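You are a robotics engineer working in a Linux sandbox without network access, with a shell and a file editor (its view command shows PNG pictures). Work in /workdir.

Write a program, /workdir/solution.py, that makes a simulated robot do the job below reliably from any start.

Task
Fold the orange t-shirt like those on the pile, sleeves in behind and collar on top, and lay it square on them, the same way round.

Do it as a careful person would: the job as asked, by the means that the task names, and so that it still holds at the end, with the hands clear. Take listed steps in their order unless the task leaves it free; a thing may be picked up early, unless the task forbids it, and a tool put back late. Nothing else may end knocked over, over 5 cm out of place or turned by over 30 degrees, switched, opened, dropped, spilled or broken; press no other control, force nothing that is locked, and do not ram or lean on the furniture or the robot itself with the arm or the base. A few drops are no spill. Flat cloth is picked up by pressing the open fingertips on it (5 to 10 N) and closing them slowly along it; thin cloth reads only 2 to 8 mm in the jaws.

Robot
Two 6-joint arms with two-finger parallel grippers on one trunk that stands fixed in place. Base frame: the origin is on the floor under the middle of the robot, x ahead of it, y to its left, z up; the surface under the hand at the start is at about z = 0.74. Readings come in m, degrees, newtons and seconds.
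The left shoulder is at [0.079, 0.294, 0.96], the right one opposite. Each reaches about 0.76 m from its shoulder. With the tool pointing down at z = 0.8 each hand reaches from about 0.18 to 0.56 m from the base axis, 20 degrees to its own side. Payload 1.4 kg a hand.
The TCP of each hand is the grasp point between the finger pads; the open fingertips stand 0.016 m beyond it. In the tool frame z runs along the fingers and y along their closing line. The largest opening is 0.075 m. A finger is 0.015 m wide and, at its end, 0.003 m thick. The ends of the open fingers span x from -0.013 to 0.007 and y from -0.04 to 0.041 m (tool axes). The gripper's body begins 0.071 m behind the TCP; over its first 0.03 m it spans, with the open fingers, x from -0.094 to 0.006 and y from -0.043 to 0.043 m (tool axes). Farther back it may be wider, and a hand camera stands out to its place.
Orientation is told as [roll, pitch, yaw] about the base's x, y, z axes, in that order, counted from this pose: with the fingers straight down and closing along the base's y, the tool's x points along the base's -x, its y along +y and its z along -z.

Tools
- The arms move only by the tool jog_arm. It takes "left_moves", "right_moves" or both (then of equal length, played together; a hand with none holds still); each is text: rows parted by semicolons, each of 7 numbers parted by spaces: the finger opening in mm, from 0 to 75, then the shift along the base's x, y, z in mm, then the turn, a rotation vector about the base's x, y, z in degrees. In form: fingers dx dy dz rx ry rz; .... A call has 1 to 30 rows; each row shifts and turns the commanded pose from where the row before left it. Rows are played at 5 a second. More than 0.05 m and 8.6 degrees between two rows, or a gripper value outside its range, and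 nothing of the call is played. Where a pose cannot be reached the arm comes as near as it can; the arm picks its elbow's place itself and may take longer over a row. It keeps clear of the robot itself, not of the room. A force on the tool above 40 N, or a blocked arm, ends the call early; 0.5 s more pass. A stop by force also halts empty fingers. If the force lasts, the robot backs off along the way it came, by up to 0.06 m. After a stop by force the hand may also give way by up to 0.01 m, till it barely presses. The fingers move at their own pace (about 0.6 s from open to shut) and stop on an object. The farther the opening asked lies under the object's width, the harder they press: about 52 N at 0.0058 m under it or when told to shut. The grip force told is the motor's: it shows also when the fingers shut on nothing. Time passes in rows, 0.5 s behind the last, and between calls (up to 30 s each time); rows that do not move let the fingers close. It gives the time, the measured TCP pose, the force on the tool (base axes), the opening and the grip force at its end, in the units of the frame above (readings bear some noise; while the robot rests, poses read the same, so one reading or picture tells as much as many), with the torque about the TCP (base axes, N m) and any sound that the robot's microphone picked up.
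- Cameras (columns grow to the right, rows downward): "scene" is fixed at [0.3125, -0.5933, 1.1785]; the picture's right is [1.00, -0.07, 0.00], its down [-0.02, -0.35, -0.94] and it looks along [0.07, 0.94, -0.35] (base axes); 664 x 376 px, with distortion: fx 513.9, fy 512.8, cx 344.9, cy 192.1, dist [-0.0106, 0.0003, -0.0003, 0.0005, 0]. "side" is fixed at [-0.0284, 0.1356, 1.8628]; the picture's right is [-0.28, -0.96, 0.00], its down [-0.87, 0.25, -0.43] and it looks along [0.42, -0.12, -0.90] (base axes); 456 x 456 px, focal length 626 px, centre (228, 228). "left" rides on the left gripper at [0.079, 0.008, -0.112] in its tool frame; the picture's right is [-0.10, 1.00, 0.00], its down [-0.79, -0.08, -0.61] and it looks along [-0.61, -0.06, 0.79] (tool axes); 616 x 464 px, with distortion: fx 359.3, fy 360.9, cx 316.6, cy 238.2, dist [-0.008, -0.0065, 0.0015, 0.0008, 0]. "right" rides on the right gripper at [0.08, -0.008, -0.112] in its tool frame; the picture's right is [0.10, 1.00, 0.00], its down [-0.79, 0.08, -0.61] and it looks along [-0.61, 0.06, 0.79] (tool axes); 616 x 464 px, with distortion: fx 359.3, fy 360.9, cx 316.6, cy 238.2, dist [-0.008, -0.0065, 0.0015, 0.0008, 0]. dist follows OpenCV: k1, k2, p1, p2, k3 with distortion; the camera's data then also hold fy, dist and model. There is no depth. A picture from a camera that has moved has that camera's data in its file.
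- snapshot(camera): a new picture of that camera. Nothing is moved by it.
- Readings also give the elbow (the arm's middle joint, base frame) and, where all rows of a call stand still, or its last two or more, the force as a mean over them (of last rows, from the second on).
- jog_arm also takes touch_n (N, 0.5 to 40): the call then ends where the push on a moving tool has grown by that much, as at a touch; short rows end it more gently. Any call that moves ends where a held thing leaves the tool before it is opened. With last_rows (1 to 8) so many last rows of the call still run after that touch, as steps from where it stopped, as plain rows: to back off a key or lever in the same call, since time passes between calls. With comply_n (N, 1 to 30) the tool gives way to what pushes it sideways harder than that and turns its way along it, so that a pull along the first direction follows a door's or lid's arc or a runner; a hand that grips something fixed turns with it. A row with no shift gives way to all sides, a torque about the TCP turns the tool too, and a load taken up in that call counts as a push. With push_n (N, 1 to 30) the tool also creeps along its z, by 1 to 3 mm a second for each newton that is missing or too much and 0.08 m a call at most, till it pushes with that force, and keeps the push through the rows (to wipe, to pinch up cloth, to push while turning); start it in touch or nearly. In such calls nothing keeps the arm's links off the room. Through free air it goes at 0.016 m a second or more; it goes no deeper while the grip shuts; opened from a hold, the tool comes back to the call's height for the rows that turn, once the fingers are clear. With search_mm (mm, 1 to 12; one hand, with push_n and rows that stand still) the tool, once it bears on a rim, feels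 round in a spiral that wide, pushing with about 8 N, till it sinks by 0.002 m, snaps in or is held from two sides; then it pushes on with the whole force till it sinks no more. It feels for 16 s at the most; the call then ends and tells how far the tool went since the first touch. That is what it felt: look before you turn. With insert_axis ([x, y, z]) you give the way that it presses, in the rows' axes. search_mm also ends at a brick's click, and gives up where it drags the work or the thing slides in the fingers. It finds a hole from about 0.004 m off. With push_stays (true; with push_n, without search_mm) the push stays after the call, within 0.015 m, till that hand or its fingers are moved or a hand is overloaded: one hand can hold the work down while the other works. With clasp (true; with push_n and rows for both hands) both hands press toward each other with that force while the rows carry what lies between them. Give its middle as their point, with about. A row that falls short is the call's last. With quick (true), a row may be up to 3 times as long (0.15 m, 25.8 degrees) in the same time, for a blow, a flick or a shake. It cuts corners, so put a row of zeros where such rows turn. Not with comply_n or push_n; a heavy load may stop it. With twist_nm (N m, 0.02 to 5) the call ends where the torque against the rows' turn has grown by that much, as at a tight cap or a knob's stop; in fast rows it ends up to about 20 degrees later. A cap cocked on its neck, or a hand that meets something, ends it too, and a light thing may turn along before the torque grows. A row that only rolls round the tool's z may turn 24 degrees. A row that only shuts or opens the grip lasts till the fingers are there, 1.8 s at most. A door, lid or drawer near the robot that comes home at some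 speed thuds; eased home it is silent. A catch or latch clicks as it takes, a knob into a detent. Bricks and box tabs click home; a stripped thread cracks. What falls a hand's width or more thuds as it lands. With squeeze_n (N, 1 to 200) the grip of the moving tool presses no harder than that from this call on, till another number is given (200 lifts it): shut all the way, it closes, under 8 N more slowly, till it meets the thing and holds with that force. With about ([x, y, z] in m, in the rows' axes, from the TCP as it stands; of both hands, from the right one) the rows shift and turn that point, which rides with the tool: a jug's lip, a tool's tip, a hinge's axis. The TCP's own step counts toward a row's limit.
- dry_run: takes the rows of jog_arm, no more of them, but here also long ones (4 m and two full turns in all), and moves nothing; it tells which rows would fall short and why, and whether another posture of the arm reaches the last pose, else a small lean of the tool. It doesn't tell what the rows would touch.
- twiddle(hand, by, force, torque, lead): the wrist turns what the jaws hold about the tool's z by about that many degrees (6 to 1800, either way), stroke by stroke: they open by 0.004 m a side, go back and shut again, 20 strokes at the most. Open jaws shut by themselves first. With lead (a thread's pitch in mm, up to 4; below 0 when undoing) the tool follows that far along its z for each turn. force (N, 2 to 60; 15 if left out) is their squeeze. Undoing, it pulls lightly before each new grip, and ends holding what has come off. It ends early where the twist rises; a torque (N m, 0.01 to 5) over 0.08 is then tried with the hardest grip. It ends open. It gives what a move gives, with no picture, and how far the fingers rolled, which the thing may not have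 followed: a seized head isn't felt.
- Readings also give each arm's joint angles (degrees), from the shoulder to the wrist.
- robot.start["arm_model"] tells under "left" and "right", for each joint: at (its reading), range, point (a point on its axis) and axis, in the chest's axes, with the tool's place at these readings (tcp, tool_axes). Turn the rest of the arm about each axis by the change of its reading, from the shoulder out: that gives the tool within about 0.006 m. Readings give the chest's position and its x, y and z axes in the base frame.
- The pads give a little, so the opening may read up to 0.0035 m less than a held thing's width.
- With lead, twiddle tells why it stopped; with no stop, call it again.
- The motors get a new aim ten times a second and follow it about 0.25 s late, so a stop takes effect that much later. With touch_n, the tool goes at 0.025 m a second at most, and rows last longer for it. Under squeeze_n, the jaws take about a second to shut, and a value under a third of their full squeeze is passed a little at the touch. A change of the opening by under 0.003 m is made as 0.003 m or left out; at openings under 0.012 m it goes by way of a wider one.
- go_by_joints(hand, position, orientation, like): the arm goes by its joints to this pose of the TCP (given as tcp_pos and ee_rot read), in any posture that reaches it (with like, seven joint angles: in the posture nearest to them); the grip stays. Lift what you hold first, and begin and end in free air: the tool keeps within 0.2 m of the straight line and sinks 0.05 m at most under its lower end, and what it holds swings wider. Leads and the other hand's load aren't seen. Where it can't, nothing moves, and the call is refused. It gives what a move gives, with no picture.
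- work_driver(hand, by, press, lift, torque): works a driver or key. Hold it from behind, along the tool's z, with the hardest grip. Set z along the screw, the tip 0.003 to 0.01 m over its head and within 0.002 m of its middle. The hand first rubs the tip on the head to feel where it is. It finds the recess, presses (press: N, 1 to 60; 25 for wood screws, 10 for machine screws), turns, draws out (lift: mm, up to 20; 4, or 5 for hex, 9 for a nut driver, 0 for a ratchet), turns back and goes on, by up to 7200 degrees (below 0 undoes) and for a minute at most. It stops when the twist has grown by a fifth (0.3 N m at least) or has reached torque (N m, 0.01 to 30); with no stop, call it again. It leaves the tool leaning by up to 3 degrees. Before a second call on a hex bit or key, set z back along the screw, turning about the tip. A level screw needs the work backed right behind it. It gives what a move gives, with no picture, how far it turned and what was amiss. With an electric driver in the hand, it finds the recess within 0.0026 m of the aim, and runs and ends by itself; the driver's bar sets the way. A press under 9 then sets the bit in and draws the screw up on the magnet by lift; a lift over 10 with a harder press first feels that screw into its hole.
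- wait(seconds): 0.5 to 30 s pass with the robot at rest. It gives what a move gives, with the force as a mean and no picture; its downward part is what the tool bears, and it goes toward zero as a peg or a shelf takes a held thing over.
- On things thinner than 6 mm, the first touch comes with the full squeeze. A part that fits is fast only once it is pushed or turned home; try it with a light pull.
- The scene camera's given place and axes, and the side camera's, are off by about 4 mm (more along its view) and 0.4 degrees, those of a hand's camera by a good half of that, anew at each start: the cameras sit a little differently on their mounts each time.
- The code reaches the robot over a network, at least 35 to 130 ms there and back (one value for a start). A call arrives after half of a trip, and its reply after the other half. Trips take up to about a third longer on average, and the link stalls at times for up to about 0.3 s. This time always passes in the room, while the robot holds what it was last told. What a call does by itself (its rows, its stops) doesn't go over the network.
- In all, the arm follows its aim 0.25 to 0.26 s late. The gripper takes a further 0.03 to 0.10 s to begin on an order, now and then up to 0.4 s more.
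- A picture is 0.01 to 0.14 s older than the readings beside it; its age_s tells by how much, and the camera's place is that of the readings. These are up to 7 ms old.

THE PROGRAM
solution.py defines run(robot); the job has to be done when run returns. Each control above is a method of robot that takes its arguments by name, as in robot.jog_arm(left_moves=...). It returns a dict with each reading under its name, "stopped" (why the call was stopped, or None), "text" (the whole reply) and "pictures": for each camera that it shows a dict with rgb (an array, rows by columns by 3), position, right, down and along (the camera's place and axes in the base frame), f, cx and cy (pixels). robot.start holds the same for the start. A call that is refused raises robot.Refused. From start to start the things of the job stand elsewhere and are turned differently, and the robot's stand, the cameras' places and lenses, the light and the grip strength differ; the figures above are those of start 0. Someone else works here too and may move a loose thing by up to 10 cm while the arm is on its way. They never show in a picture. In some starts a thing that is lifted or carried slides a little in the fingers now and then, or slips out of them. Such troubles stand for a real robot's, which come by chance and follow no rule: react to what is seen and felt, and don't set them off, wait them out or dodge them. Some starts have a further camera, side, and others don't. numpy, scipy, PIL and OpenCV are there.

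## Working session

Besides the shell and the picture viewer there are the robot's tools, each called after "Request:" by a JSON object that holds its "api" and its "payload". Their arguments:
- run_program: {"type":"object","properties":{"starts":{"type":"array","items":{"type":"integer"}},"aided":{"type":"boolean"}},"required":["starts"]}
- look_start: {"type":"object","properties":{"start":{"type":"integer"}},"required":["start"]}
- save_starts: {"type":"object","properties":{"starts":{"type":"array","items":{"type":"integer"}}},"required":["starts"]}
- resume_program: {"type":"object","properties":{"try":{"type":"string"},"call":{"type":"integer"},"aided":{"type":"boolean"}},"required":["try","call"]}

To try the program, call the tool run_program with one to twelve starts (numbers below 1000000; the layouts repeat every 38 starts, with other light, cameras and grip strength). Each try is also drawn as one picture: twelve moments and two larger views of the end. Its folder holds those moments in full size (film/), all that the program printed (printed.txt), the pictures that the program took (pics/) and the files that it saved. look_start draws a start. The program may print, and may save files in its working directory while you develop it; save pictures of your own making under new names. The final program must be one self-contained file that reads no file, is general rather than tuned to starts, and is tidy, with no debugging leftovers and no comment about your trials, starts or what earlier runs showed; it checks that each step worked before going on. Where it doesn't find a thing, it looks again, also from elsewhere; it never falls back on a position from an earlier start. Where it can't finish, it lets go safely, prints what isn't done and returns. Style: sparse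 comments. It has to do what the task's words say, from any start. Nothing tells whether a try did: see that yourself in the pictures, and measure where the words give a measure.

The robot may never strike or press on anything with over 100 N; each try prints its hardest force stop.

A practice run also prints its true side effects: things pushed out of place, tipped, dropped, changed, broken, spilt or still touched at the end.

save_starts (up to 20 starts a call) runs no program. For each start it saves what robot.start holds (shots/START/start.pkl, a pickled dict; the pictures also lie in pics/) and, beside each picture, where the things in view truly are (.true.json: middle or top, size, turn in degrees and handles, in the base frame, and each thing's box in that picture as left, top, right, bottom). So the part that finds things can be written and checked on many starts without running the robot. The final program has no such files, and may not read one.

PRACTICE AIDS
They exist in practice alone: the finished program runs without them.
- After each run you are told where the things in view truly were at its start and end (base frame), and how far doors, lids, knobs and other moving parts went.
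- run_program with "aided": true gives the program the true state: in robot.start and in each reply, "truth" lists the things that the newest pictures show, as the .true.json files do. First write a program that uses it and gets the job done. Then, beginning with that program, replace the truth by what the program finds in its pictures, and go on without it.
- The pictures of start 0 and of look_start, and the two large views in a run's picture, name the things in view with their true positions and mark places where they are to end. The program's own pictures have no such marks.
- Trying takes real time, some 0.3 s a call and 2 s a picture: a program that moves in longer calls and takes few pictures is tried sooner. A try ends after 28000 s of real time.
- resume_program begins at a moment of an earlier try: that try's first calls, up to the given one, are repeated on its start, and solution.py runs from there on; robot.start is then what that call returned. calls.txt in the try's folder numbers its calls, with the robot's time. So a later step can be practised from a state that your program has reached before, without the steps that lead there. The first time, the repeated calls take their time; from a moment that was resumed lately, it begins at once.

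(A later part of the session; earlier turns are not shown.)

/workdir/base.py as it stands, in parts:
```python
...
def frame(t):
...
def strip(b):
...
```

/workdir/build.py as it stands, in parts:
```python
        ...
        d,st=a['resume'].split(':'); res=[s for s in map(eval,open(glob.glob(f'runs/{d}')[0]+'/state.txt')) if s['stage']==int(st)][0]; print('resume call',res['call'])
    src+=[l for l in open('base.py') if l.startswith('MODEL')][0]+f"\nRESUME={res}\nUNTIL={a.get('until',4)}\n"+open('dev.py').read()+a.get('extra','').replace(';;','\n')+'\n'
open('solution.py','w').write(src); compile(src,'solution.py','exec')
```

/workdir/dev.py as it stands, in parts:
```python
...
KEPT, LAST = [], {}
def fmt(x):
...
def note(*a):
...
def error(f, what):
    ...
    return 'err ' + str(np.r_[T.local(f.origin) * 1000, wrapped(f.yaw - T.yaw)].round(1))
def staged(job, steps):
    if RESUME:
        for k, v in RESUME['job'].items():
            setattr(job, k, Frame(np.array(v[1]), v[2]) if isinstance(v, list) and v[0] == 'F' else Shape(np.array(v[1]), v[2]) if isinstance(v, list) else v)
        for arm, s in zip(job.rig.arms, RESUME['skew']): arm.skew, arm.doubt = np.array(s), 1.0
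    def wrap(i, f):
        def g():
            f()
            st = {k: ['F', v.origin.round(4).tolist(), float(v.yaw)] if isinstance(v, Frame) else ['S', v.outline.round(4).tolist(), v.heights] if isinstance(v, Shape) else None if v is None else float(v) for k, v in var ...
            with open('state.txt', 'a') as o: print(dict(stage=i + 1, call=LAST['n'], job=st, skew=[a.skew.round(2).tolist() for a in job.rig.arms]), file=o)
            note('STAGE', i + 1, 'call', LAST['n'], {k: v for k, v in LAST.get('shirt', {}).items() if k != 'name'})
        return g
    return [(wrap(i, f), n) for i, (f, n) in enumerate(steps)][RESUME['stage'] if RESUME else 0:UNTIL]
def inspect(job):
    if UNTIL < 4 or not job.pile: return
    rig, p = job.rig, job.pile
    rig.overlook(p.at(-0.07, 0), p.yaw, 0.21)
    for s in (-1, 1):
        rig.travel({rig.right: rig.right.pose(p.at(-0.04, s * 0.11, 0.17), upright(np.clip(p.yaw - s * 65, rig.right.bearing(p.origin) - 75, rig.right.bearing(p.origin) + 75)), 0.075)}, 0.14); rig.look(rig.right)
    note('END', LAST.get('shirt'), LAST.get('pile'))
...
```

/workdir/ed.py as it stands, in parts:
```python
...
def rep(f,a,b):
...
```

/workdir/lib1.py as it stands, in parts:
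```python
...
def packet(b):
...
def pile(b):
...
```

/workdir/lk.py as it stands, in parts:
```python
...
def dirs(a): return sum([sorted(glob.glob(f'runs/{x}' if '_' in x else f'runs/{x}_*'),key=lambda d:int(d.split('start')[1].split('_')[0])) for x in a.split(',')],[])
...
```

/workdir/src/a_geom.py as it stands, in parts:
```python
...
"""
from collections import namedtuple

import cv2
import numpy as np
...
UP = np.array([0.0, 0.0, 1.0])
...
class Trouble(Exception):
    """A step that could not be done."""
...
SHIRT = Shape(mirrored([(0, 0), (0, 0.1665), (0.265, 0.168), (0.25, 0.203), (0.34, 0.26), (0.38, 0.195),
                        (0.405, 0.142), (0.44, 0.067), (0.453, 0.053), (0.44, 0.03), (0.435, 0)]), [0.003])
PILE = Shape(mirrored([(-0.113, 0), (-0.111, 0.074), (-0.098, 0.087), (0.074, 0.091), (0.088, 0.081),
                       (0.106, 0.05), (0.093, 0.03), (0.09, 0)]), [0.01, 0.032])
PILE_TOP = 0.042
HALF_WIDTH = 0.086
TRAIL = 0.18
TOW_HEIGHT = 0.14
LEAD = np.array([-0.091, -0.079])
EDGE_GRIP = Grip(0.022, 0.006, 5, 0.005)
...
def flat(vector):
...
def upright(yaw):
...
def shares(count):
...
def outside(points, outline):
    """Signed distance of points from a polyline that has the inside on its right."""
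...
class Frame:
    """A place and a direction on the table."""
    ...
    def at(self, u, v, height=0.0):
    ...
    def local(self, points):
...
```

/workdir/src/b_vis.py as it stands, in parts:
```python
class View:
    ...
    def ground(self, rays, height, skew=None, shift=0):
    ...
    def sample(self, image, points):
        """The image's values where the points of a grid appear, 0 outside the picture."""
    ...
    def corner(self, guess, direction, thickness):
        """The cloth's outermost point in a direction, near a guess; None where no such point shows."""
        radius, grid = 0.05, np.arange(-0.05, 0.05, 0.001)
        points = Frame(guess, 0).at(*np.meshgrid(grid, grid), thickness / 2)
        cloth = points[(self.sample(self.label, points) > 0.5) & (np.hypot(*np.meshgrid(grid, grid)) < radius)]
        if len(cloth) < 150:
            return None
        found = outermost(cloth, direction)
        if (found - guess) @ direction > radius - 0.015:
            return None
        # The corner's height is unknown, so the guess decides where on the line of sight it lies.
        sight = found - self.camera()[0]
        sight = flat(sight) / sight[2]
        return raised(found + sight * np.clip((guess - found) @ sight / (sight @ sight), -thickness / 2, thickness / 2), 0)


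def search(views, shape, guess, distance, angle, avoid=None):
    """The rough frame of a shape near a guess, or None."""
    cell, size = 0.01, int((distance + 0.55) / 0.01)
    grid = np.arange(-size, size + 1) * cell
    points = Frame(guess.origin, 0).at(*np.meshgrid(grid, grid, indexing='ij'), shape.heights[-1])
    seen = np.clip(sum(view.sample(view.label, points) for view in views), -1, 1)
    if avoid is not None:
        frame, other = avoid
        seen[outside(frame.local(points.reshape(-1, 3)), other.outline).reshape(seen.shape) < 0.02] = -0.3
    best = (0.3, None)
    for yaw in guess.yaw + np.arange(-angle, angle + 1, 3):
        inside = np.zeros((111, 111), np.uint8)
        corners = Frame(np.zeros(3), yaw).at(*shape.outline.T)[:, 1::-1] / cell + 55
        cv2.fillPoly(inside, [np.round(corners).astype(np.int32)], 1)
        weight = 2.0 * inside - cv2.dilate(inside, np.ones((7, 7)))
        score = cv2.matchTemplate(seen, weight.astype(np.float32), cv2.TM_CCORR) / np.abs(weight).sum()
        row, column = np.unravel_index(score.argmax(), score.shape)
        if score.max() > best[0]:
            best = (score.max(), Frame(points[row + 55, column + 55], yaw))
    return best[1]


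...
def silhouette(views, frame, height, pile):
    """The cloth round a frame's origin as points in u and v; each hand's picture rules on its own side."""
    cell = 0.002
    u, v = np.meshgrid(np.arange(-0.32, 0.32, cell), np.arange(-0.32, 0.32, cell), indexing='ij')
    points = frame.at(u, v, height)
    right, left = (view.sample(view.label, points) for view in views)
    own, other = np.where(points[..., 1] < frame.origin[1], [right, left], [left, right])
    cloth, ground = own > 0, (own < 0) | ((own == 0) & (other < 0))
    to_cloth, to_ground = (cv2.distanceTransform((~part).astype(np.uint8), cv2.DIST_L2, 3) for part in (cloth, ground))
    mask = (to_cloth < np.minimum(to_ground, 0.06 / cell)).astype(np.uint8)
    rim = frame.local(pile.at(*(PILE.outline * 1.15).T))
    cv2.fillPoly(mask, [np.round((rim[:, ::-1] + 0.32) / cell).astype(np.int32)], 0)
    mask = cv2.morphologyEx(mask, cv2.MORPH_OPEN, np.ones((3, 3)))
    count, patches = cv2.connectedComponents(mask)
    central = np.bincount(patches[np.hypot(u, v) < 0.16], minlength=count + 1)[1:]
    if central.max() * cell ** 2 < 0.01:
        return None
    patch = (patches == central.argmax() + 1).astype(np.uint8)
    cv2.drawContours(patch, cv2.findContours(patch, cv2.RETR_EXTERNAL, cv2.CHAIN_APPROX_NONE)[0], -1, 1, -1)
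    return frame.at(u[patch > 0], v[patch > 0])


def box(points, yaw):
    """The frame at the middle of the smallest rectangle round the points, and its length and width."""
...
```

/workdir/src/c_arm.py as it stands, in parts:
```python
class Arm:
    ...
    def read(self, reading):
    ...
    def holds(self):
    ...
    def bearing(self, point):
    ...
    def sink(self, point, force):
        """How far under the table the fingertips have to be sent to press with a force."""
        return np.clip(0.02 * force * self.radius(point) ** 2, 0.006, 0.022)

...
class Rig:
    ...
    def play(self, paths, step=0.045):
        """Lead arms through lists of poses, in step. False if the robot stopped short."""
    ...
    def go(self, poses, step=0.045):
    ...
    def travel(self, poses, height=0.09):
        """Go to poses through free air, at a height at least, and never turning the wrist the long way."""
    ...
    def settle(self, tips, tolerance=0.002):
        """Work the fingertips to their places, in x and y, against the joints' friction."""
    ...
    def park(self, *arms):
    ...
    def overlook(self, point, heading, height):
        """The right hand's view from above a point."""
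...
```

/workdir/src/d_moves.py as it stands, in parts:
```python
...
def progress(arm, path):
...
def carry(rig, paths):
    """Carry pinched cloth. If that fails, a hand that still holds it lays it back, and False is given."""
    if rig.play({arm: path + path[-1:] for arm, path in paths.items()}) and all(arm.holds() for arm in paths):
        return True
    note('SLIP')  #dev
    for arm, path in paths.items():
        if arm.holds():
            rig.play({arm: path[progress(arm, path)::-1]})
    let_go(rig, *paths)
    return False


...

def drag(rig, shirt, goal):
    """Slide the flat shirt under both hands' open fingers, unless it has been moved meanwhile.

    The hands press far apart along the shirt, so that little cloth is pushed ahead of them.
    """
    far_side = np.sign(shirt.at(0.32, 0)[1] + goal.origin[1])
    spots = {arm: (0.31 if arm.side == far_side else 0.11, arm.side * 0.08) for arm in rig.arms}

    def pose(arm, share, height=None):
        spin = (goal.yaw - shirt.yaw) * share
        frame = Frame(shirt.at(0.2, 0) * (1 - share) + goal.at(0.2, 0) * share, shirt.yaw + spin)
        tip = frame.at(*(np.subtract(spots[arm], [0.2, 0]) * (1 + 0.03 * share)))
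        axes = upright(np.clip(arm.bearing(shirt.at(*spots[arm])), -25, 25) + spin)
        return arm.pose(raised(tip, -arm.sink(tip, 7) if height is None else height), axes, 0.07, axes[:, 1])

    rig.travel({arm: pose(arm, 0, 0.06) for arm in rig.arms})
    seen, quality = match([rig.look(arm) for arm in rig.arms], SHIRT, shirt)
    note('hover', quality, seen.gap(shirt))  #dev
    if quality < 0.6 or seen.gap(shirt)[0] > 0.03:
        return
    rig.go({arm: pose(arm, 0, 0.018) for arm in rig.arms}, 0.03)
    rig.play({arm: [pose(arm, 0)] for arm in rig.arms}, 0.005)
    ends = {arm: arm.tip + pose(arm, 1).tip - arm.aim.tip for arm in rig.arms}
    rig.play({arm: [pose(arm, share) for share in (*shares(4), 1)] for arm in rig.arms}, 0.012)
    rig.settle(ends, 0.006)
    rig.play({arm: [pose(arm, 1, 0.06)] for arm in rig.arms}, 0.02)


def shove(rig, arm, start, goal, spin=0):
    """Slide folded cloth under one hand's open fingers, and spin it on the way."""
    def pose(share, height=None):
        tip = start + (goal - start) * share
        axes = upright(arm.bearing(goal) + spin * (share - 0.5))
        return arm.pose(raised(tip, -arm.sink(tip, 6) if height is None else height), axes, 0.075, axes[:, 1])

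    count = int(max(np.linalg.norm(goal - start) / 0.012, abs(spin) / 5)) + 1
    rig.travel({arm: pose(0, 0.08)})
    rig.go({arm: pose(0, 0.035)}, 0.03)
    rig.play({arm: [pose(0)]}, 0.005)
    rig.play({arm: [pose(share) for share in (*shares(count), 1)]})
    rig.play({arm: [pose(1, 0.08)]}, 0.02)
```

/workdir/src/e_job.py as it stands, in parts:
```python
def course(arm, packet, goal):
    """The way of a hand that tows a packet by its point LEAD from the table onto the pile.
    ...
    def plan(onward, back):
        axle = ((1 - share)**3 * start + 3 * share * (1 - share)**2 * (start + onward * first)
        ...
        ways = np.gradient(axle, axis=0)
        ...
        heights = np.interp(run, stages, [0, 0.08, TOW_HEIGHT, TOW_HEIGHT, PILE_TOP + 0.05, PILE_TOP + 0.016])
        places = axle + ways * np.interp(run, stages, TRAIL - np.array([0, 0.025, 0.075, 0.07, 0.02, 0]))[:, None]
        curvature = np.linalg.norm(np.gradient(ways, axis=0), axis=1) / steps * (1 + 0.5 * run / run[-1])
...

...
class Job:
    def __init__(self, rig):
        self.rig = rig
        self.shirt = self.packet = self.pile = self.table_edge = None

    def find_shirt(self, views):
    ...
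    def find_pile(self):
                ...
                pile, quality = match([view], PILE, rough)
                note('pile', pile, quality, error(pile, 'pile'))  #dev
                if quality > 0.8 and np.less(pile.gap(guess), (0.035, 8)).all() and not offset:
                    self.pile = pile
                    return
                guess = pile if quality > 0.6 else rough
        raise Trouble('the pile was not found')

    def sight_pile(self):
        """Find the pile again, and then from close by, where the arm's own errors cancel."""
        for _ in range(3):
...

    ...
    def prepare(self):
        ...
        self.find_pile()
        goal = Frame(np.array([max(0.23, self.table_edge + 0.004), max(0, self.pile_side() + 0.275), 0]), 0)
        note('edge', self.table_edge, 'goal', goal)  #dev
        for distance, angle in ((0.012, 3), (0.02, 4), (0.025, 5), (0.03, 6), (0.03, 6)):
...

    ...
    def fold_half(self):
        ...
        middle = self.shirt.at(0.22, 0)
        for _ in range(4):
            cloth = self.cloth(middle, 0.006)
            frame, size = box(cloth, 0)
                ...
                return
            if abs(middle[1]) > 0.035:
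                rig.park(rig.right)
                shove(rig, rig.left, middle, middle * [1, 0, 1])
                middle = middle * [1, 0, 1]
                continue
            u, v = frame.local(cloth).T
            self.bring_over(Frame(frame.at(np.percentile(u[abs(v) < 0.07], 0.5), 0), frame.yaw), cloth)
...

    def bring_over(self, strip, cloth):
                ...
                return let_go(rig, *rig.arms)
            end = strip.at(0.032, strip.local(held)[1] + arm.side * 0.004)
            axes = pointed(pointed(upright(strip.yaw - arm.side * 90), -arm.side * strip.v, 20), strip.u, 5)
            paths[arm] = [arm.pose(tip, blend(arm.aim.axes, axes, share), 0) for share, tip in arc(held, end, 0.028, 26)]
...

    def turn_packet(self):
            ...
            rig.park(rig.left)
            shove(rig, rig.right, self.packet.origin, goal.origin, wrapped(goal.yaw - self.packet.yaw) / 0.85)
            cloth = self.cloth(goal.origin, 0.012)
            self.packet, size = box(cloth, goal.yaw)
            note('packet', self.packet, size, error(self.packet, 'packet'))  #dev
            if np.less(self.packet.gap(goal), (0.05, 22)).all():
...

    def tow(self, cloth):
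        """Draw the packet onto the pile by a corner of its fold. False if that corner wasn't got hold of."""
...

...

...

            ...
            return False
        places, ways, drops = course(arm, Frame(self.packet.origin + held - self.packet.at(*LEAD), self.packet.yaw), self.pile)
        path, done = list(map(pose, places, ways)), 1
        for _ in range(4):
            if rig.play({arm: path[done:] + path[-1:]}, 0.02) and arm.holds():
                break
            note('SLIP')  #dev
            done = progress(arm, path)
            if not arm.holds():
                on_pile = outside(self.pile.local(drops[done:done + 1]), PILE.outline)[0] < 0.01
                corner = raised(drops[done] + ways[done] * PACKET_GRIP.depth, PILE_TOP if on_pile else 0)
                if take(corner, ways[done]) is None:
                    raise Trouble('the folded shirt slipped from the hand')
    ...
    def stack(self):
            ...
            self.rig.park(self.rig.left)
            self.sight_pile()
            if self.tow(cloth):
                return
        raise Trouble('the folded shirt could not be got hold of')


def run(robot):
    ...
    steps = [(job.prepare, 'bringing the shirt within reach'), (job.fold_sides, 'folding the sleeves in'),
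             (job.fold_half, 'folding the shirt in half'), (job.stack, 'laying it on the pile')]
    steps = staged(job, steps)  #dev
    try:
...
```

View /workdir/tmp/s.png

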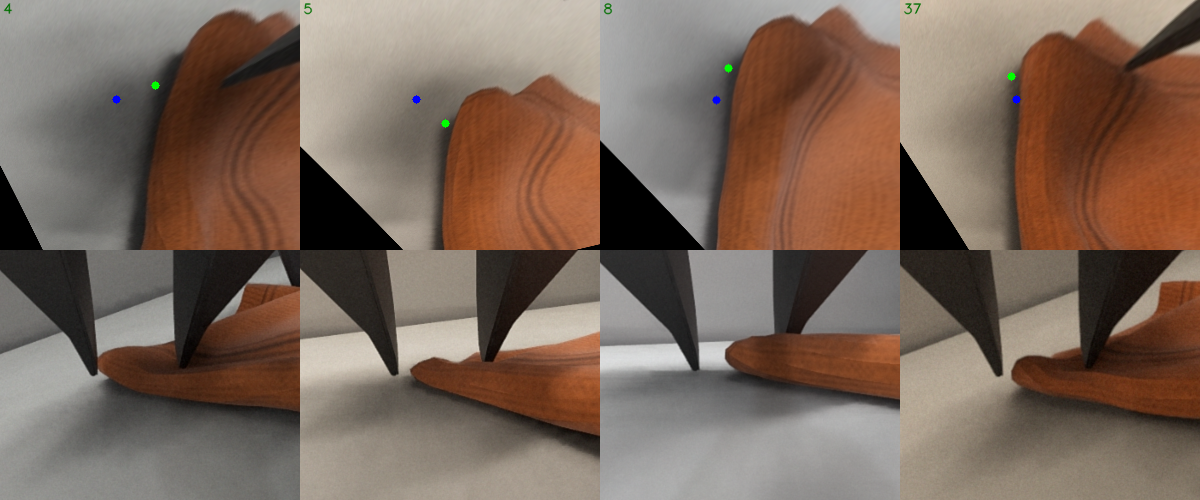

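```bash
cd /workdir && cat > u6.py <<'E'
from lk import *
import re,itertools
G=np.stack(np.meshgrid(np.arange(0.01,0.45,0.02),np.arange(-0.25,0.26,0.02)),-1).reshape(-1,2); G=G[outside(G,SHIRT.outline)<0]
def pushed(shirt,goal,a,b):
    D=shirt.local(goal.at(*G.T))-G; a,b=np.array(a),np.array(b)
    t=np.clip((G-a)@(b-a)/((b-a)@(b-a)),0,1); off=G-a-np.outer(t,b-a)
    return np.maximum((off*D).sum(1),0).mean()*1e4, np.maximum((off*D).sum(1),0).mean()/np.linalg.norm(D,axis=1).mean()*1000
seen=set()
for d in dirs('039,038,033,032,031'):
    s=int(d.split('start')[1])
    if s in seen: continue
    seen.add(s); L=open(d+'/log.txt').read().splitlines()
    sh=[l for l in L if l.startswith('# shirt')]; F=lambda l:(lambda x,y,a:Frame(np.array([x,y,0]),a))(*map(float,re.search(r'<(.*?)>',l)[1].split()))
    shirt=F(sh[0]); goal=F([l for l in L if l.startswith('# edge')][0]); far=np.sign(shirt.at(0.32,0)[1]+goal.origin[1])
    cur=pushed(shirt,goal,(0.31,far*0.08),(0.11,-far*0.08)); best=[]
    for f,v2,v1,u2,u1 in itertools.product((1,-1),(-0.08,0,0.08,0.16),(-0.05,0,0.06,0.12),(0.25,0.31,0.35),(0.05,0.11)):
        a,b=(u2,f*v2),(u1,-f*v1); r=max(np.linalg.norm(fr.at(*a)[:2]-[0.06,0.3*f]) for fr in (shirt,goal))
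        if r<0.6: best.append((pushed(shirt,goal,a,b),f,a,b))
    b=min(best)
    print(s,'move',((goal.at(0.22,0)-shirt.at(0.22,0))[:2]*1000).round(),round(-shirt.yaw),'cur %.0f %.0f'%cur,'q',[l.split()[5] for l in sh[1:3]],'best %.0f %.0f'%b[0],b[1:])
E
python3 u6.py | sort -n
```

```text
0 move [-77. -60.] -8 cur 12 12 q ['0.869'] best 2 2 (1, (0.25, -0.08), (0.05, -0.12))
1 move [-47. -30.] -12 cur 11 17 q ['0.907'] best 3 4 (1, (0.25, 0.16), (0.05, 0))
2 move [-63.  20.] -2 cur 10 15 q ['0.995'] best 2 3 (-1, (0.25, 0), (0.05, 0.06))
3 move [28. 32.] 3 cur 23 52 q ['0.833'] best 2 4 (1, (0.35, 0.16), (0.11, -0.12))
4 move [-80.  -1.] -4 cur 23 29 q ['0.802'] best 3 3 (1, (0.25, 0.08), (0.05, 0.05))
5 move [-19.  33.] 5 cur 7 18 q ['0.917'] best 1 4 (1, (0.25, 0.16), (0.05, 0.05))
6 move [-85. 100.] -17 cur 29 22 q ['0.873'] best 8 6 (1, (0.25, 0.16), (0.05, 0.05))
7 move [-60.  97.] -15 cur 31 27 q ['0.836'] best 8 7 (1, (0.25, 0.16), (0.05, 0.05))
8 move [-27. -16.] -20 cur 11 18 q ['0.935'] best 3 4 (-1, (0.25, 0.08), (0.11, 0.06))
9 move [-52.  27.] 11 cur 12 19 q ['0.906', '0.952'] best 2 3 (-1, (0.25, -0.16), (0.05, -0.05))
10 move [-46.  61.] 9 cur 9 11 q ['0.961'] best 3 3 (-1, (0.25, 0.08), (0.05, 0.12))
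11 move [-73. -98.] -16 cur 13 10 q ['0.955'] best 3 2 (1, (0.25, -0.08), (0.05, -0.12))
12 move [-22.  20.] -3 cur 3 11 q ['0.920'] best 1 4 (-1, (0.25, -0.16), (0.05, 0.12))
13 move [-11. -69.] -2 cur 25 35 q ['0.923'] best 4 5 (-1, (0.25, -0.16), (0.05, -0.05))
14 move [  3. 120.] 0 cur 50 42 q ['0.925'] best 7 6 (1, (0.25, 0.16), (0.05, 0.05))
15 move [ 25. -66.] -6 cur 34 47 q ['0.608', '0.601'] best 3 4 (-1, (0.25, -0.16), (0.05, -0.05))
16 move [ -2. -85.] 11 cur 36 42 q ['0.766', '0.576'] best 6 7 (-1, (0.35, -0.16), (0.05, -0.05))
17 move [36.  6.] 1 cur 16 43 q ['0.797', '0.787'] best 2 6 (1, (0.35, 0.08), (0.11, 0.05))
20 move [  4. 116.] 9 cur 43 36 q ['0.957'] best 5 4 (1, (0.25, 0.16), (0.05, 0.05))
22 move [-50.  16.] 5 cur 12 22 q ['0.991'] best 1 3 (-1, (0.25, -0.16), (0.05, -0.05))
27 move [24. 21.] -12 cur 8 20 q ['0.728'] best 6 14 (1, (0.35, 0.08), (0.11, 0.05))
33 move [-23. 110.] 12 cur 29 25 q ['0.858'] best 4 4 (1, (0.25, 0.16), (0.05, 0.05))
34 move [-59.  22.] -7 cur 6 9 q ['0.909'] best 1 2 (-1, (0.25, 0), (0.05, 0.12))
35 move [20. -6.] -4 cur 10 44 q ['0.908'] best 1 6 (-1, (0.35, -0.16), (0.11, -0.05))
37 move [-46. -51.] -8 cur 8 11 q ['0.874'] best 2 3 (1, (0.25, -0.08), (0.05, -0.12))
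```

```bash
cd /workdir && cat ed.py && cp -r src src_039 && python3 - <<'E'
from ed import *
rep('a_geom','HALF_WIDTH = 0.086','HALF_WIDTH = 0.089')
rep('a_geom','PILE_TOP = 0.042\n','PILE_TOP = 0.042\nENDS = np.array([-0.06, 0.05])\n')
rep('a_geom','[-0.091, -0.079]','[-0.091, -0.084]')
rep('b_vis','''        cloth = points[(self.sample(self.label, points) > 0.5) & (np.hypot(*np.meshgrid(grid, grid)) < radius)]
        if len(cloth) < 150:
''','''        mask = (self.sample(self.label, points) > 0.5) & (np.hypot(*np.meshgrid(grid, grid)) < radius)
        cloth = points[main_patch(mask, np.linalg.norm(flat(points - guess + 0.02 * direction), axis=2) < 0.03)]
        if len(cloth) < 150:
''')
rep('b_vis','''    count, patches = cv2.connectedComponents(mask)
    central = np.bincount(patches[np.hypot(u, v) < 0.16], minlength=count + 1)[1:]
    if central.max() * cell ** 2 < 0.01:
        return None
    patch = (patches == central.argmax() + 1).astype(np.uint8)
''','''    patch = main_patch(mask, np.hypot(u, v) < 0.16).astype(np.uint8)
    if patch.sum() * cell ** 2 < 0.02:
        return None
''')
rep('b_vis','''def search(views''','''def main_patch(mask, region):
    """The connected part of a mask that covers most of a region."""
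    count, patches = cv2.connectedComponents(mask.astype(np.uint8))
    cover = np.bincount(patches[region], minlength=count + 1)[1:]
    return (patches == cover.argmax() + 1) & cover.any()


def search(views''')
rep('c_arm','0.006, 0.022)','0.006, 0.0032 * force)')
rep('c_arm','"""How far under the table the fingertips have to be sent to press with a force."""','"""How far under a surface the fingertips have to be sent to press with a force."""')
rep('d_moves','''    if rig.play({arm: path + path[-1:] for arm, path in paths.items()}) and all(arm.holds() for arm in paths):
        return True
''','''    rig.play({arm: path + path[-1:] for arm, path in paths.items()})
    if all(arm.holds() and np.linalg.norm(path[-1].tip - arm.tip) < 0.04 for arm, path in paths.items()):
        return True
''')
rep('d_moves','''def drag(rig, shirt, goal):
    """Slide the flat shirt under both hands' open fingers, unless it has been moved meanwhile.

    The hands press far apart along the shirt, so that little cloth is pushed ahead of them.
    """
    far_side = np.sign(shirt.at(0.32, 0)[1] + goal.origin[1])
    spots = {arm: (0.31 if arm.side == far_side else 0.11, arm.side * 0.08) for arm in rig.arms}
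''','''def press_spots(rig, shirt, goal):
    """Where the hands slide the shirt from with the least cloth pushed ahead of them, which would wrinkle."""
    cloth = np.array(list(product(np.arange(0.01, 0.45, 0.02), np.arange(-0.25, 0.26, 0.02))))
    cloth = cloth[outside(cloth, SHIRT.outline) < 0]
    motion = shirt.local(goal.at(*cloth.T)) - cloth

    def cost(pair):
        first, run = pair[0], pair[1] - pair[0]
        ahead = cloth - first - np.outer(np.clip((cloth - first) @ run / (run @ run), 0, 1), run)
        radius = max(arm.radius(frame.at(*spot)) for arm, spot in zip(rig.arms, pair) for frame in (shirt, goal))
        return np.maximum((ahead * motion).sum(1), 0).mean() + 0.05 * max(0, radius - 0.57)

    spots = np.array(list(product((0.06, 0.3), (-0.12, -0.04, 0.04, 0.12))))
    pairs = [(right, left) for right in spots for left in spots
             if left[1] > right[1] and np.linalg.norm(left - right) > 0.23]
    return dict(zip(rig.arms, min(pairs, key=cost)))


def drag(rig, shirt, goal):
    """Slide the flat shirt under both hands' open fingers, unless it has been moved meanwhile."""
    spots = press_spots(rig, shirt, goal)
    note('spots', list(spots.values()))  #dev
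''')
rep('d_moves','(np.subtract(spots[arm], [0.2, 0]) * (1 + 0.03 * share))','((spots[arm] - [0.2, 0]) * (1 + 0.03 * share))')
rep('a_geom','from collections import namedtuple\n','from collections import namedtuple\nfrom itertools import product\n')
s=open('src/d_moves.py').read(); s=s[:s.index('def shove')]+'''def shove(rig, arm, start, goal, force, spin=0):
    """Slide folded cloth under one hand's open fingers, and spin it on the way."""
    def pose(share, height):
        axes = upright(arm.bearing(goal) + spin * (share - 0.5))
        return arm.pose(start + (goal - start) * share + UP * height, axes, 0.075, axes[:, 1])

    count = int(max(np.linalg.norm(goal - start) / 0.012, abs(spin) / 5)) + 1
    sink = arm.sink((start + goal) / 2, force)
    rig.travel({arm: pose(0, 0.08)})
    rig.go({arm: pose(0, 0.03)}, 0.03)
    rig.settle({arm: start}, 0.008)
    rig.play({arm: [pose(0, -sink)]}, 0.005)
    end = arm.tip + goal - start
    rig.play({arm: [pose(share, -sink) for share in (*shares(count), 1)]})
    rig.settle({arm: end}, 0.005)
    note('shove', goal - start, end - arm.tip)  #dev
    rig.play({arm: [arm.aim._replace(tip=arm.tip), arm.pose(arm.tip + UP * 0.07, arm.aim.axes, 0.075)]}, 0.02)


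'''
open('src/d_moves.py','w').write(s.replace("    rig.settle({arm: start}, 0.008)\n",""))
rep('e_job','[0, 0.025, 0.075, 0.07, 0.02, 0]','[0, 0.025, 0.068, 0.064, 0.02, 0]')
rep('e_job','''        goal = Frame(np.array([max(0.23, self.table_edge + 0.004), max(0, self.pile_side() + 0.275), 0]), 0)
''','''        goal = Frame(np.array([max(0.23, self.table_edge + 0.004), max(0, self.pile_side() + 0.262), 0]), 2)
''')
rep('e_job','''            if abs(middle[1]) > 0.035:
                rig.park(rig.right)
                shove(rig, rig.left, middle, middle * [1, 0, 1])
                middle = middle * [1, 0, 1]
                continue
''','''            aside = frame.at(0.19, 0)[1]
            if abs(aside) > 0.03 + 0.01 * attempt:
                arm, other = rig.arms[::1 if aside > 0 else -1]
                rig.park(other)
                shove(rig, arm, frame.at(0.05, 0), frame.at(0.05, -0.7 * aside), 7)
                continue
''')
rep('e_job','''        for _ in range(4):
            cloth = self.cloth(middle, 0.006)''','''        for attempt in range(5):
            cloth = self.cloth(middle, 0.006)''')
rep('e_job','strip.local(held)[1] + arm.side * 0.004)','strip.local(held)[1] + arm.side * 0.004 + 0.006)')
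rep('e_job','-arm.side * strip.v, 20)','-arm.side * strip.v, 26)')
rep('e_job','shove(rig, rig.right, self.packet.origin, goal.origin, wrapped','shove(rig, rig.right, self.packet.origin, goal.origin, 7, wrapped')
rep('e_job','''        self.shirt = self.packet = self.pile = self.table_edge = None
''','''        self.shirt = self.packet = self.pile = self.table_edge = self.packet_width = None
''')
rep('e_job','''            self.packet, size = box(cloth, goal.yaw)
            note('packet', self.packet, size, ''','''            self.packet, (_, self.packet_width) = box(cloth, goal.yaw)
            note('packet', self.packet, _, self.packet_width, ''')
rep('e_job','''        """Find the pile again, and then from close by, where the arm's own errors cancel."""''','''        """Find the pile again. Gives its frame as seen from close by, where the arm's own errors cancel."""''')
rep('e_job','''                self.pile = pile
                return

    def pile_side''','''                return pile
        raise Trouble('the pile could not be made out from close by')

    def pile_side''')
rep('e_job','note(\'pile\', pile, quality, error(pile, \'pile\'))  #dev\n            if quality > 0.6 and','note(\'close\', pile, quality, error(pile, \'pile\'))  #dev\n            if quality > 0.6 and')
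rep('e_job','def tow(self, cloth):','def tow(self, cloth, pile):')
rep('e_job','''        places, ways, drops = course(arm, Frame(self.packet.origin + held - self.packet.at(*LEAD), self.packet.yaw), self.pile)
''','''        packet = Frame(self.packet.origin + held - self.packet.at(*LEAD), self.packet.yaw)
        places, ways, drops = course(arm, packet, pile)
''')
rep('e_job','''            if rig.play({arm: path[done:] + path[-1:]}, 0.02) and arm.holds():
                break
            note('SLIP')  #dev
            done = progress(arm, path)
            if not arm.holds():
                on_pile = outside(self.pile.local(drops[done:done + 1]), PILE.outline)[0] < 0.01
''','''            rig.play({arm: path[done:] + path[-1:]}, 0.02)
            done = progress(arm, path)
            if np.linalg.norm(drops[done] - drops[-1]) < 0.025:
                break
            note('SLIP')  #dev
            if not arm.holds():
                on_pile = outside(pile.local(drops[done:done + 1]), PILE.outline)[0] < 0.01
''')
rep('e_job','''            self.sight_pile()
            if self.tow(cloth):
                return
        raise Trouble('the folded shirt could not be got hold of')
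''','''            if self.tow(cloth, self.sight_pile()):
                return
        raise Trouble('the folded shirt could not be got hold of')

    def offsets(self):
        """How far the shirt lies to the left on the pile, near each of its ends, told from what juts out."""
        jut = {}
        for side in (1, -1):
            for height in (0.2, 0.24, 0.16):
                view = self.rig.overlook(self.pile.at(-0.07, side * 0.095), self.pile.yaw, height)
                u, v = (self.pile.local(view.ground(view.rim, PILE_TOP)) * [1, side]).T
                edges = [v[(abs(u - end) < 0.03) & (abs(v - 0.125) < 0.07)] for end in ENDS]
                if min(map(len, edges)) > 3:
                    break
            else:
                raise Trouble('the edges of the shirt on the pile were not seen')
            jut[side] = np.maximum([np.median(edge) for edge in edges], max(0.091, self.packet_width / 2))
            note('edges', side, [np.median(edge) for edge in edges], stacked())  #dev
        return jut[1] - jut[-1]

    def square(self):
        """Slide the shirt on the pile till nothing juts out."""
        offsets = self.offsets()
        for limit in (0.008, 0.009, 0.011, 0.013):
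            if abs(offsets).max() < limit:
                return
            u = np.average(ENDS, weights=offsets ** 2)
            aside = np.interp(u, ENDS, offsets)
            start = self.pile.at(u, np.clip(aside - np.copysign(0.03, aside), -0.04, 0.04), PILE_TOP + 0.006)
            shove(self.rig, self.rig.right, start, start - self.pile.v * (aside + np.copysign(0.008, aside)), 12)
            offsets = self.offsets()
        if abs(offsets).max() > 0.02:
            raise Trouble('the shirt still juts out over the pile')
''')
rep('e_job',"(job.stack, 'laying it on the pile')]","(job.stack, 'laying it on the pile'),\n             (job.square, 'squaring it with the pile')]")
d=open('dev.py').read()
d=d.replace("def staged(","""def stacked():
    s, p = LAST.get('shirt'), LAST.get('pile')
    if not s or not p: return ''
    f = Frame(np.array(p['centre']), p['yaw'] + 90); C = f.local(np.array(s['corners'])) * 1000
    C = np.array([C[(C @ k).argmax()] for k in ([-1, -1], [-1, 1], [1, 1], [1, -1])])
    return 'TRUE c ' + fmt((f.local(np.array(s['centre'])) * 1000).astype(int)) + ' NR NL FL FR ' + fmt(C.astype(int)) + ' pile ' + fmt(f)
def staged(""").replace('UNTIL < 4','UNTIL < 5')
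open('dev.py','w').write(d)
b=open('build.py').read().replace("a.get('until',4)","a.get('until',5)"); open('build.py','w').write(b)
E
python3 build.py until=1; cat mock2.py | head -50
```

```text
def sub(f,a,b,new):
    f='src/'+f+'.py'; s=open(f).read(); i=s.index(a); j=s.index(b,i) if b else len(s); open(f,'w').write(s[:i]+new+s[j:])
def rep(f,a,b):
    f='src/'+f+'.py'; s=open(f).read(); assert a in s,a; open(f,'w').write(s.replace(a,b))
import sys,os,numpy as np,cv2,time
from scipy.spatial.transform import Rotation as Rot
import base
from vis0 import load,frame,proj
src=open('solution.py').read()
MOUNT={'left':([0.079,0.008,-0.112],[[-0.10,1,0],[-0.79,-0.08,-0.61],[-0.61,-0.06,0.79]]),'right':([0.08,-0.008,-0.112],[[0.10,1,0],[-0.79,0.08,-0.61],[-0.61,0.06,0.79]])}
def one(n):
    g={}; exec(compile(src,'solution.py','exec'),g); F=g['Frame']
    d,sh,p=load(n); o,u,v=frame(sh)
    W=dict(f=F(o,g['heading_of'](u)),o=g['SHIRT'].outline.copy(),pile=F(np.array(p[0]['centre']),p[0]['yaw']+90) if p else F(np.array([0.44,-0.45,0]),5),h=0.003)
    def after(obj,name,fn):
        old=getattr(obj,name) if not isinstance(obj,dict) else obj[name]
        def new(*a,**k): r=old(*a,**k); fn(*a,**k); return r
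        obj.__setitem__(name,new) if isinstance(obj,dict) else setattr(obj,name,new)
    after(g,'drag',lambda rig,s,goal:W.update(f=goal))
    def hem(job,arm,c): m=(W['o'][:,0]<0.1)&(W['o'][:,1]*arm.side>0.09); W['o'][m,1]=0.09*arm.side
    def sl(job,arm,c,e): m=(W['o'][:,1]*arm.side>0.09); W['o'][m,1]=0.092*arm.side; W['o'][m,0]=np.minimum(W['o'][m,0]*1.06,0.428)
    after(g['Job'],'fold_hem',hem); after(g['Job'],'fold_in',sl)
    after(g['Job'],'bring_over',lambda *a:W.update(f=F(W['f'].at(0.11,0),180+W['f'].yaw),o=np.array([(-.11,-.095),(-.11,.095),(.11,.088),(.11,-.088)]),h=0.012))
    def sv(rig,arm,a,b,spin=0): W['f']=F(W['f'].origin+b-a,W['f'].yaw+spin*0.88)
    after(g,'shove',sv); after(g['Job'],'tow',lambda *a:W.update(f=W['pile'],h=0.05))
    class Mock:
        class Refused(Exception): pass
        def __init__(s):
            s.start=d; s.st=dict(d); s.K=base.reachers(s); s.t=0; s.n=0; s.pics=0; s.said=set()
            s.p={h:np.array(d[h+'_tcp_pos']) for h in('left','right')}; s.R={h:base.eul(d[h+'_ee_rot']) for h in s.p}
        def warn(s,*a):
            who=[sys._getframe(i).f_code.co_name for i in (4,5,6)]; k=(a[0],s.n)
            if k not in s.said: s.said.add(k); print(' ',n,s.n,who,*a)
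        def jog_arm(s,**kw):
            s.n+=1
            for h in s.p:
                if h+'_moves' not in kw: continue
                rows=kw[h+'_moves'].split(';'); assert len(rows)<=30
                for i,r in enumerate(rows):
                    r=np.array(r.split(),float); assert np.linalg.norm(r[1:4])<=50.0 and np.linalg.norm(r[4:])<=8.6,(s.n,i,r)
                    s.p[h]=s.p[h]+r[1:4]/1000; s.R[h]=Rot.from_rotvec(r[4:],degrees=True).as_matrix()@s.R[h]
                    sl=s.K[h].slack(s.p[h],s.R[h])
                    if sl<0: s.warn('slack',h,i,round(sl,1),s.p[h].round(3),s.K[h].joints(s.p[h],s.R[h])[0].round())
                    c=s.p[h]+s.R[h]@[0.08,0,-0.112]; over=np.abs(W['pile'].local(c)).max()<0.14
                    if (c[0]<0.12 and c[2]<0.9) or (c[0]<0.17 and c[2]<0.865) or c[2]<(0.815 if over else 0.765): s.warn('camera',h,i,c.round(3))
                    s.st[h+'_width']=max(r[0]/1000,0.003)
                s.st[h+'_tcp_pos']=list(s.p[h].round(4)); s.st[h+'_ee_rot']=list(Rot.from_matrix(s.R[h]@base.R0).as_euler('xyz',degrees=True).round(1))
            s.t+=len(rows)*0.2+0.6; s.st['time_s']=round(s.t,1)
            return dict(s.st)
        def snapshot(s,camera):
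            s.n+=1; s.pics+=1; c=dict(d['pictures'][camera])
            if camera in MOUNT:
                A=Rot.from_matrix(np.array(MOUNT[camera][1])).as_matrix()@s.R[camera].T
                c.update(position=s.p[camera]+s.R[camera]@MOUNT[camera][0],right=A[0],down=A[1],along=A[2])
```

```bash
cd /workdir && sed -i 's/def sv(rig,arm,a,b,spin=0)/def sv(rig,arm,a,b,force,spin=0)/' mock2.py && python3 build.py && tail -22 mock2.py | cut -c1-200 | tail -12; time python3 mock2.py 15 16 6 33 2>&1 | tail -20 | cut -c1-200; grep '^#' log.txt | tail -12 | cut -c1-150; rm -f log.txt state.txt
```

```text
                for f,o,h in [(W['pile'],g['PILE'].outline,z) for z in(0.01,0.02,0.032)]+[(W['f'],W['o'],W['h'])]:
                    P=c['position']+ray*((0.74+h-c['position'][2])/np.minimum(ray[...,2],-1e-3))[...,None]; L=(f.local(P)*1000+600).astype(np.float32)
                    m=np.zeros((1200,1200),np.uint8); cv2.fillPoly(m,[(o*1000+600).astype(np.int32)],1)
                    im[cv2.remap(m,L[...,0],L[...,1],cv2.INTER_NEAREST)>0]=(200,100,40)
                c['rgb']=im
            return dict(pictures={camera:c})
    m=Mock(); t0=time.time(); g['run'](m); print(n,'sim',round(m.t),'calls',m.n,'pics',m.pics,'cpu',round(time.time()-t0),[l[2:-1] for l in open('log.txt') if l.startswith(('# plan','# UNR','# Trace')
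    os.rename('log.txt','mocklog.txt')
os.chdir('tmp'); _l=load
def load(n):
    os.chdir('..'); r=_l(n); os.chdir('tmp'); return r
for n in (sys.argv[1:] or range(38)): one(int(n))
  15 81 ['go', 'pinch', 'bring_over'] camera right 9 [ 0.537 -0.162  0.762]
  15 83 ['pinch', 'bring_over', 'new'] camera right 0 [ 0.536 -0.16   0.762]
  15 90 ['pinch', 'bring_over', 'new'] camera left 3 [0.529 0.17  0.765]
15 sim 211 calls 132 pics 48 cpu 4 []
  16 81 ['go', 'pinch', 'bring_over'] camera right 9 [ 0.538 -0.162  0.762]
  16 83 ['pinch', 'bring_over', 'new'] camera right 0 [ 0.537 -0.16   0.762]
16 sim 209 calls 132 pics 48 cpu 4 []
  6 81 ['go', 'pinch', 'bring_over'] camera right 9 [ 0.536 -0.16   0.762]
  6 83 ['pinch', 'bring_over', 'new'] camera right 0 [ 0.535 -0.159  0.762]
  6 90 ['pinch', 'bring_over', 'new'] camera left 4 [0.528 0.17  0.765]
6 sim 218 calls 133 pics 48 cpu 4 []
  33 81 ['go', 'pinch', 'bring_over'] camera right 9 [ 0.536 -0.16   0.762]
  33 83 ['pinch', 'bring_over', 'new'] camera right 0 [ 0.535 -0.159  0.762]
  33 90 ['pinch', 'bring_over', 'new'] camera left 4 [0.529 0.17  0.765]
33 sim 210 calls 132 pics 48 cpu 4 []
real	0m16.393s
user	0m15.350s
sys	0m1.748s
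grep: log.txt: No such file or directory
```

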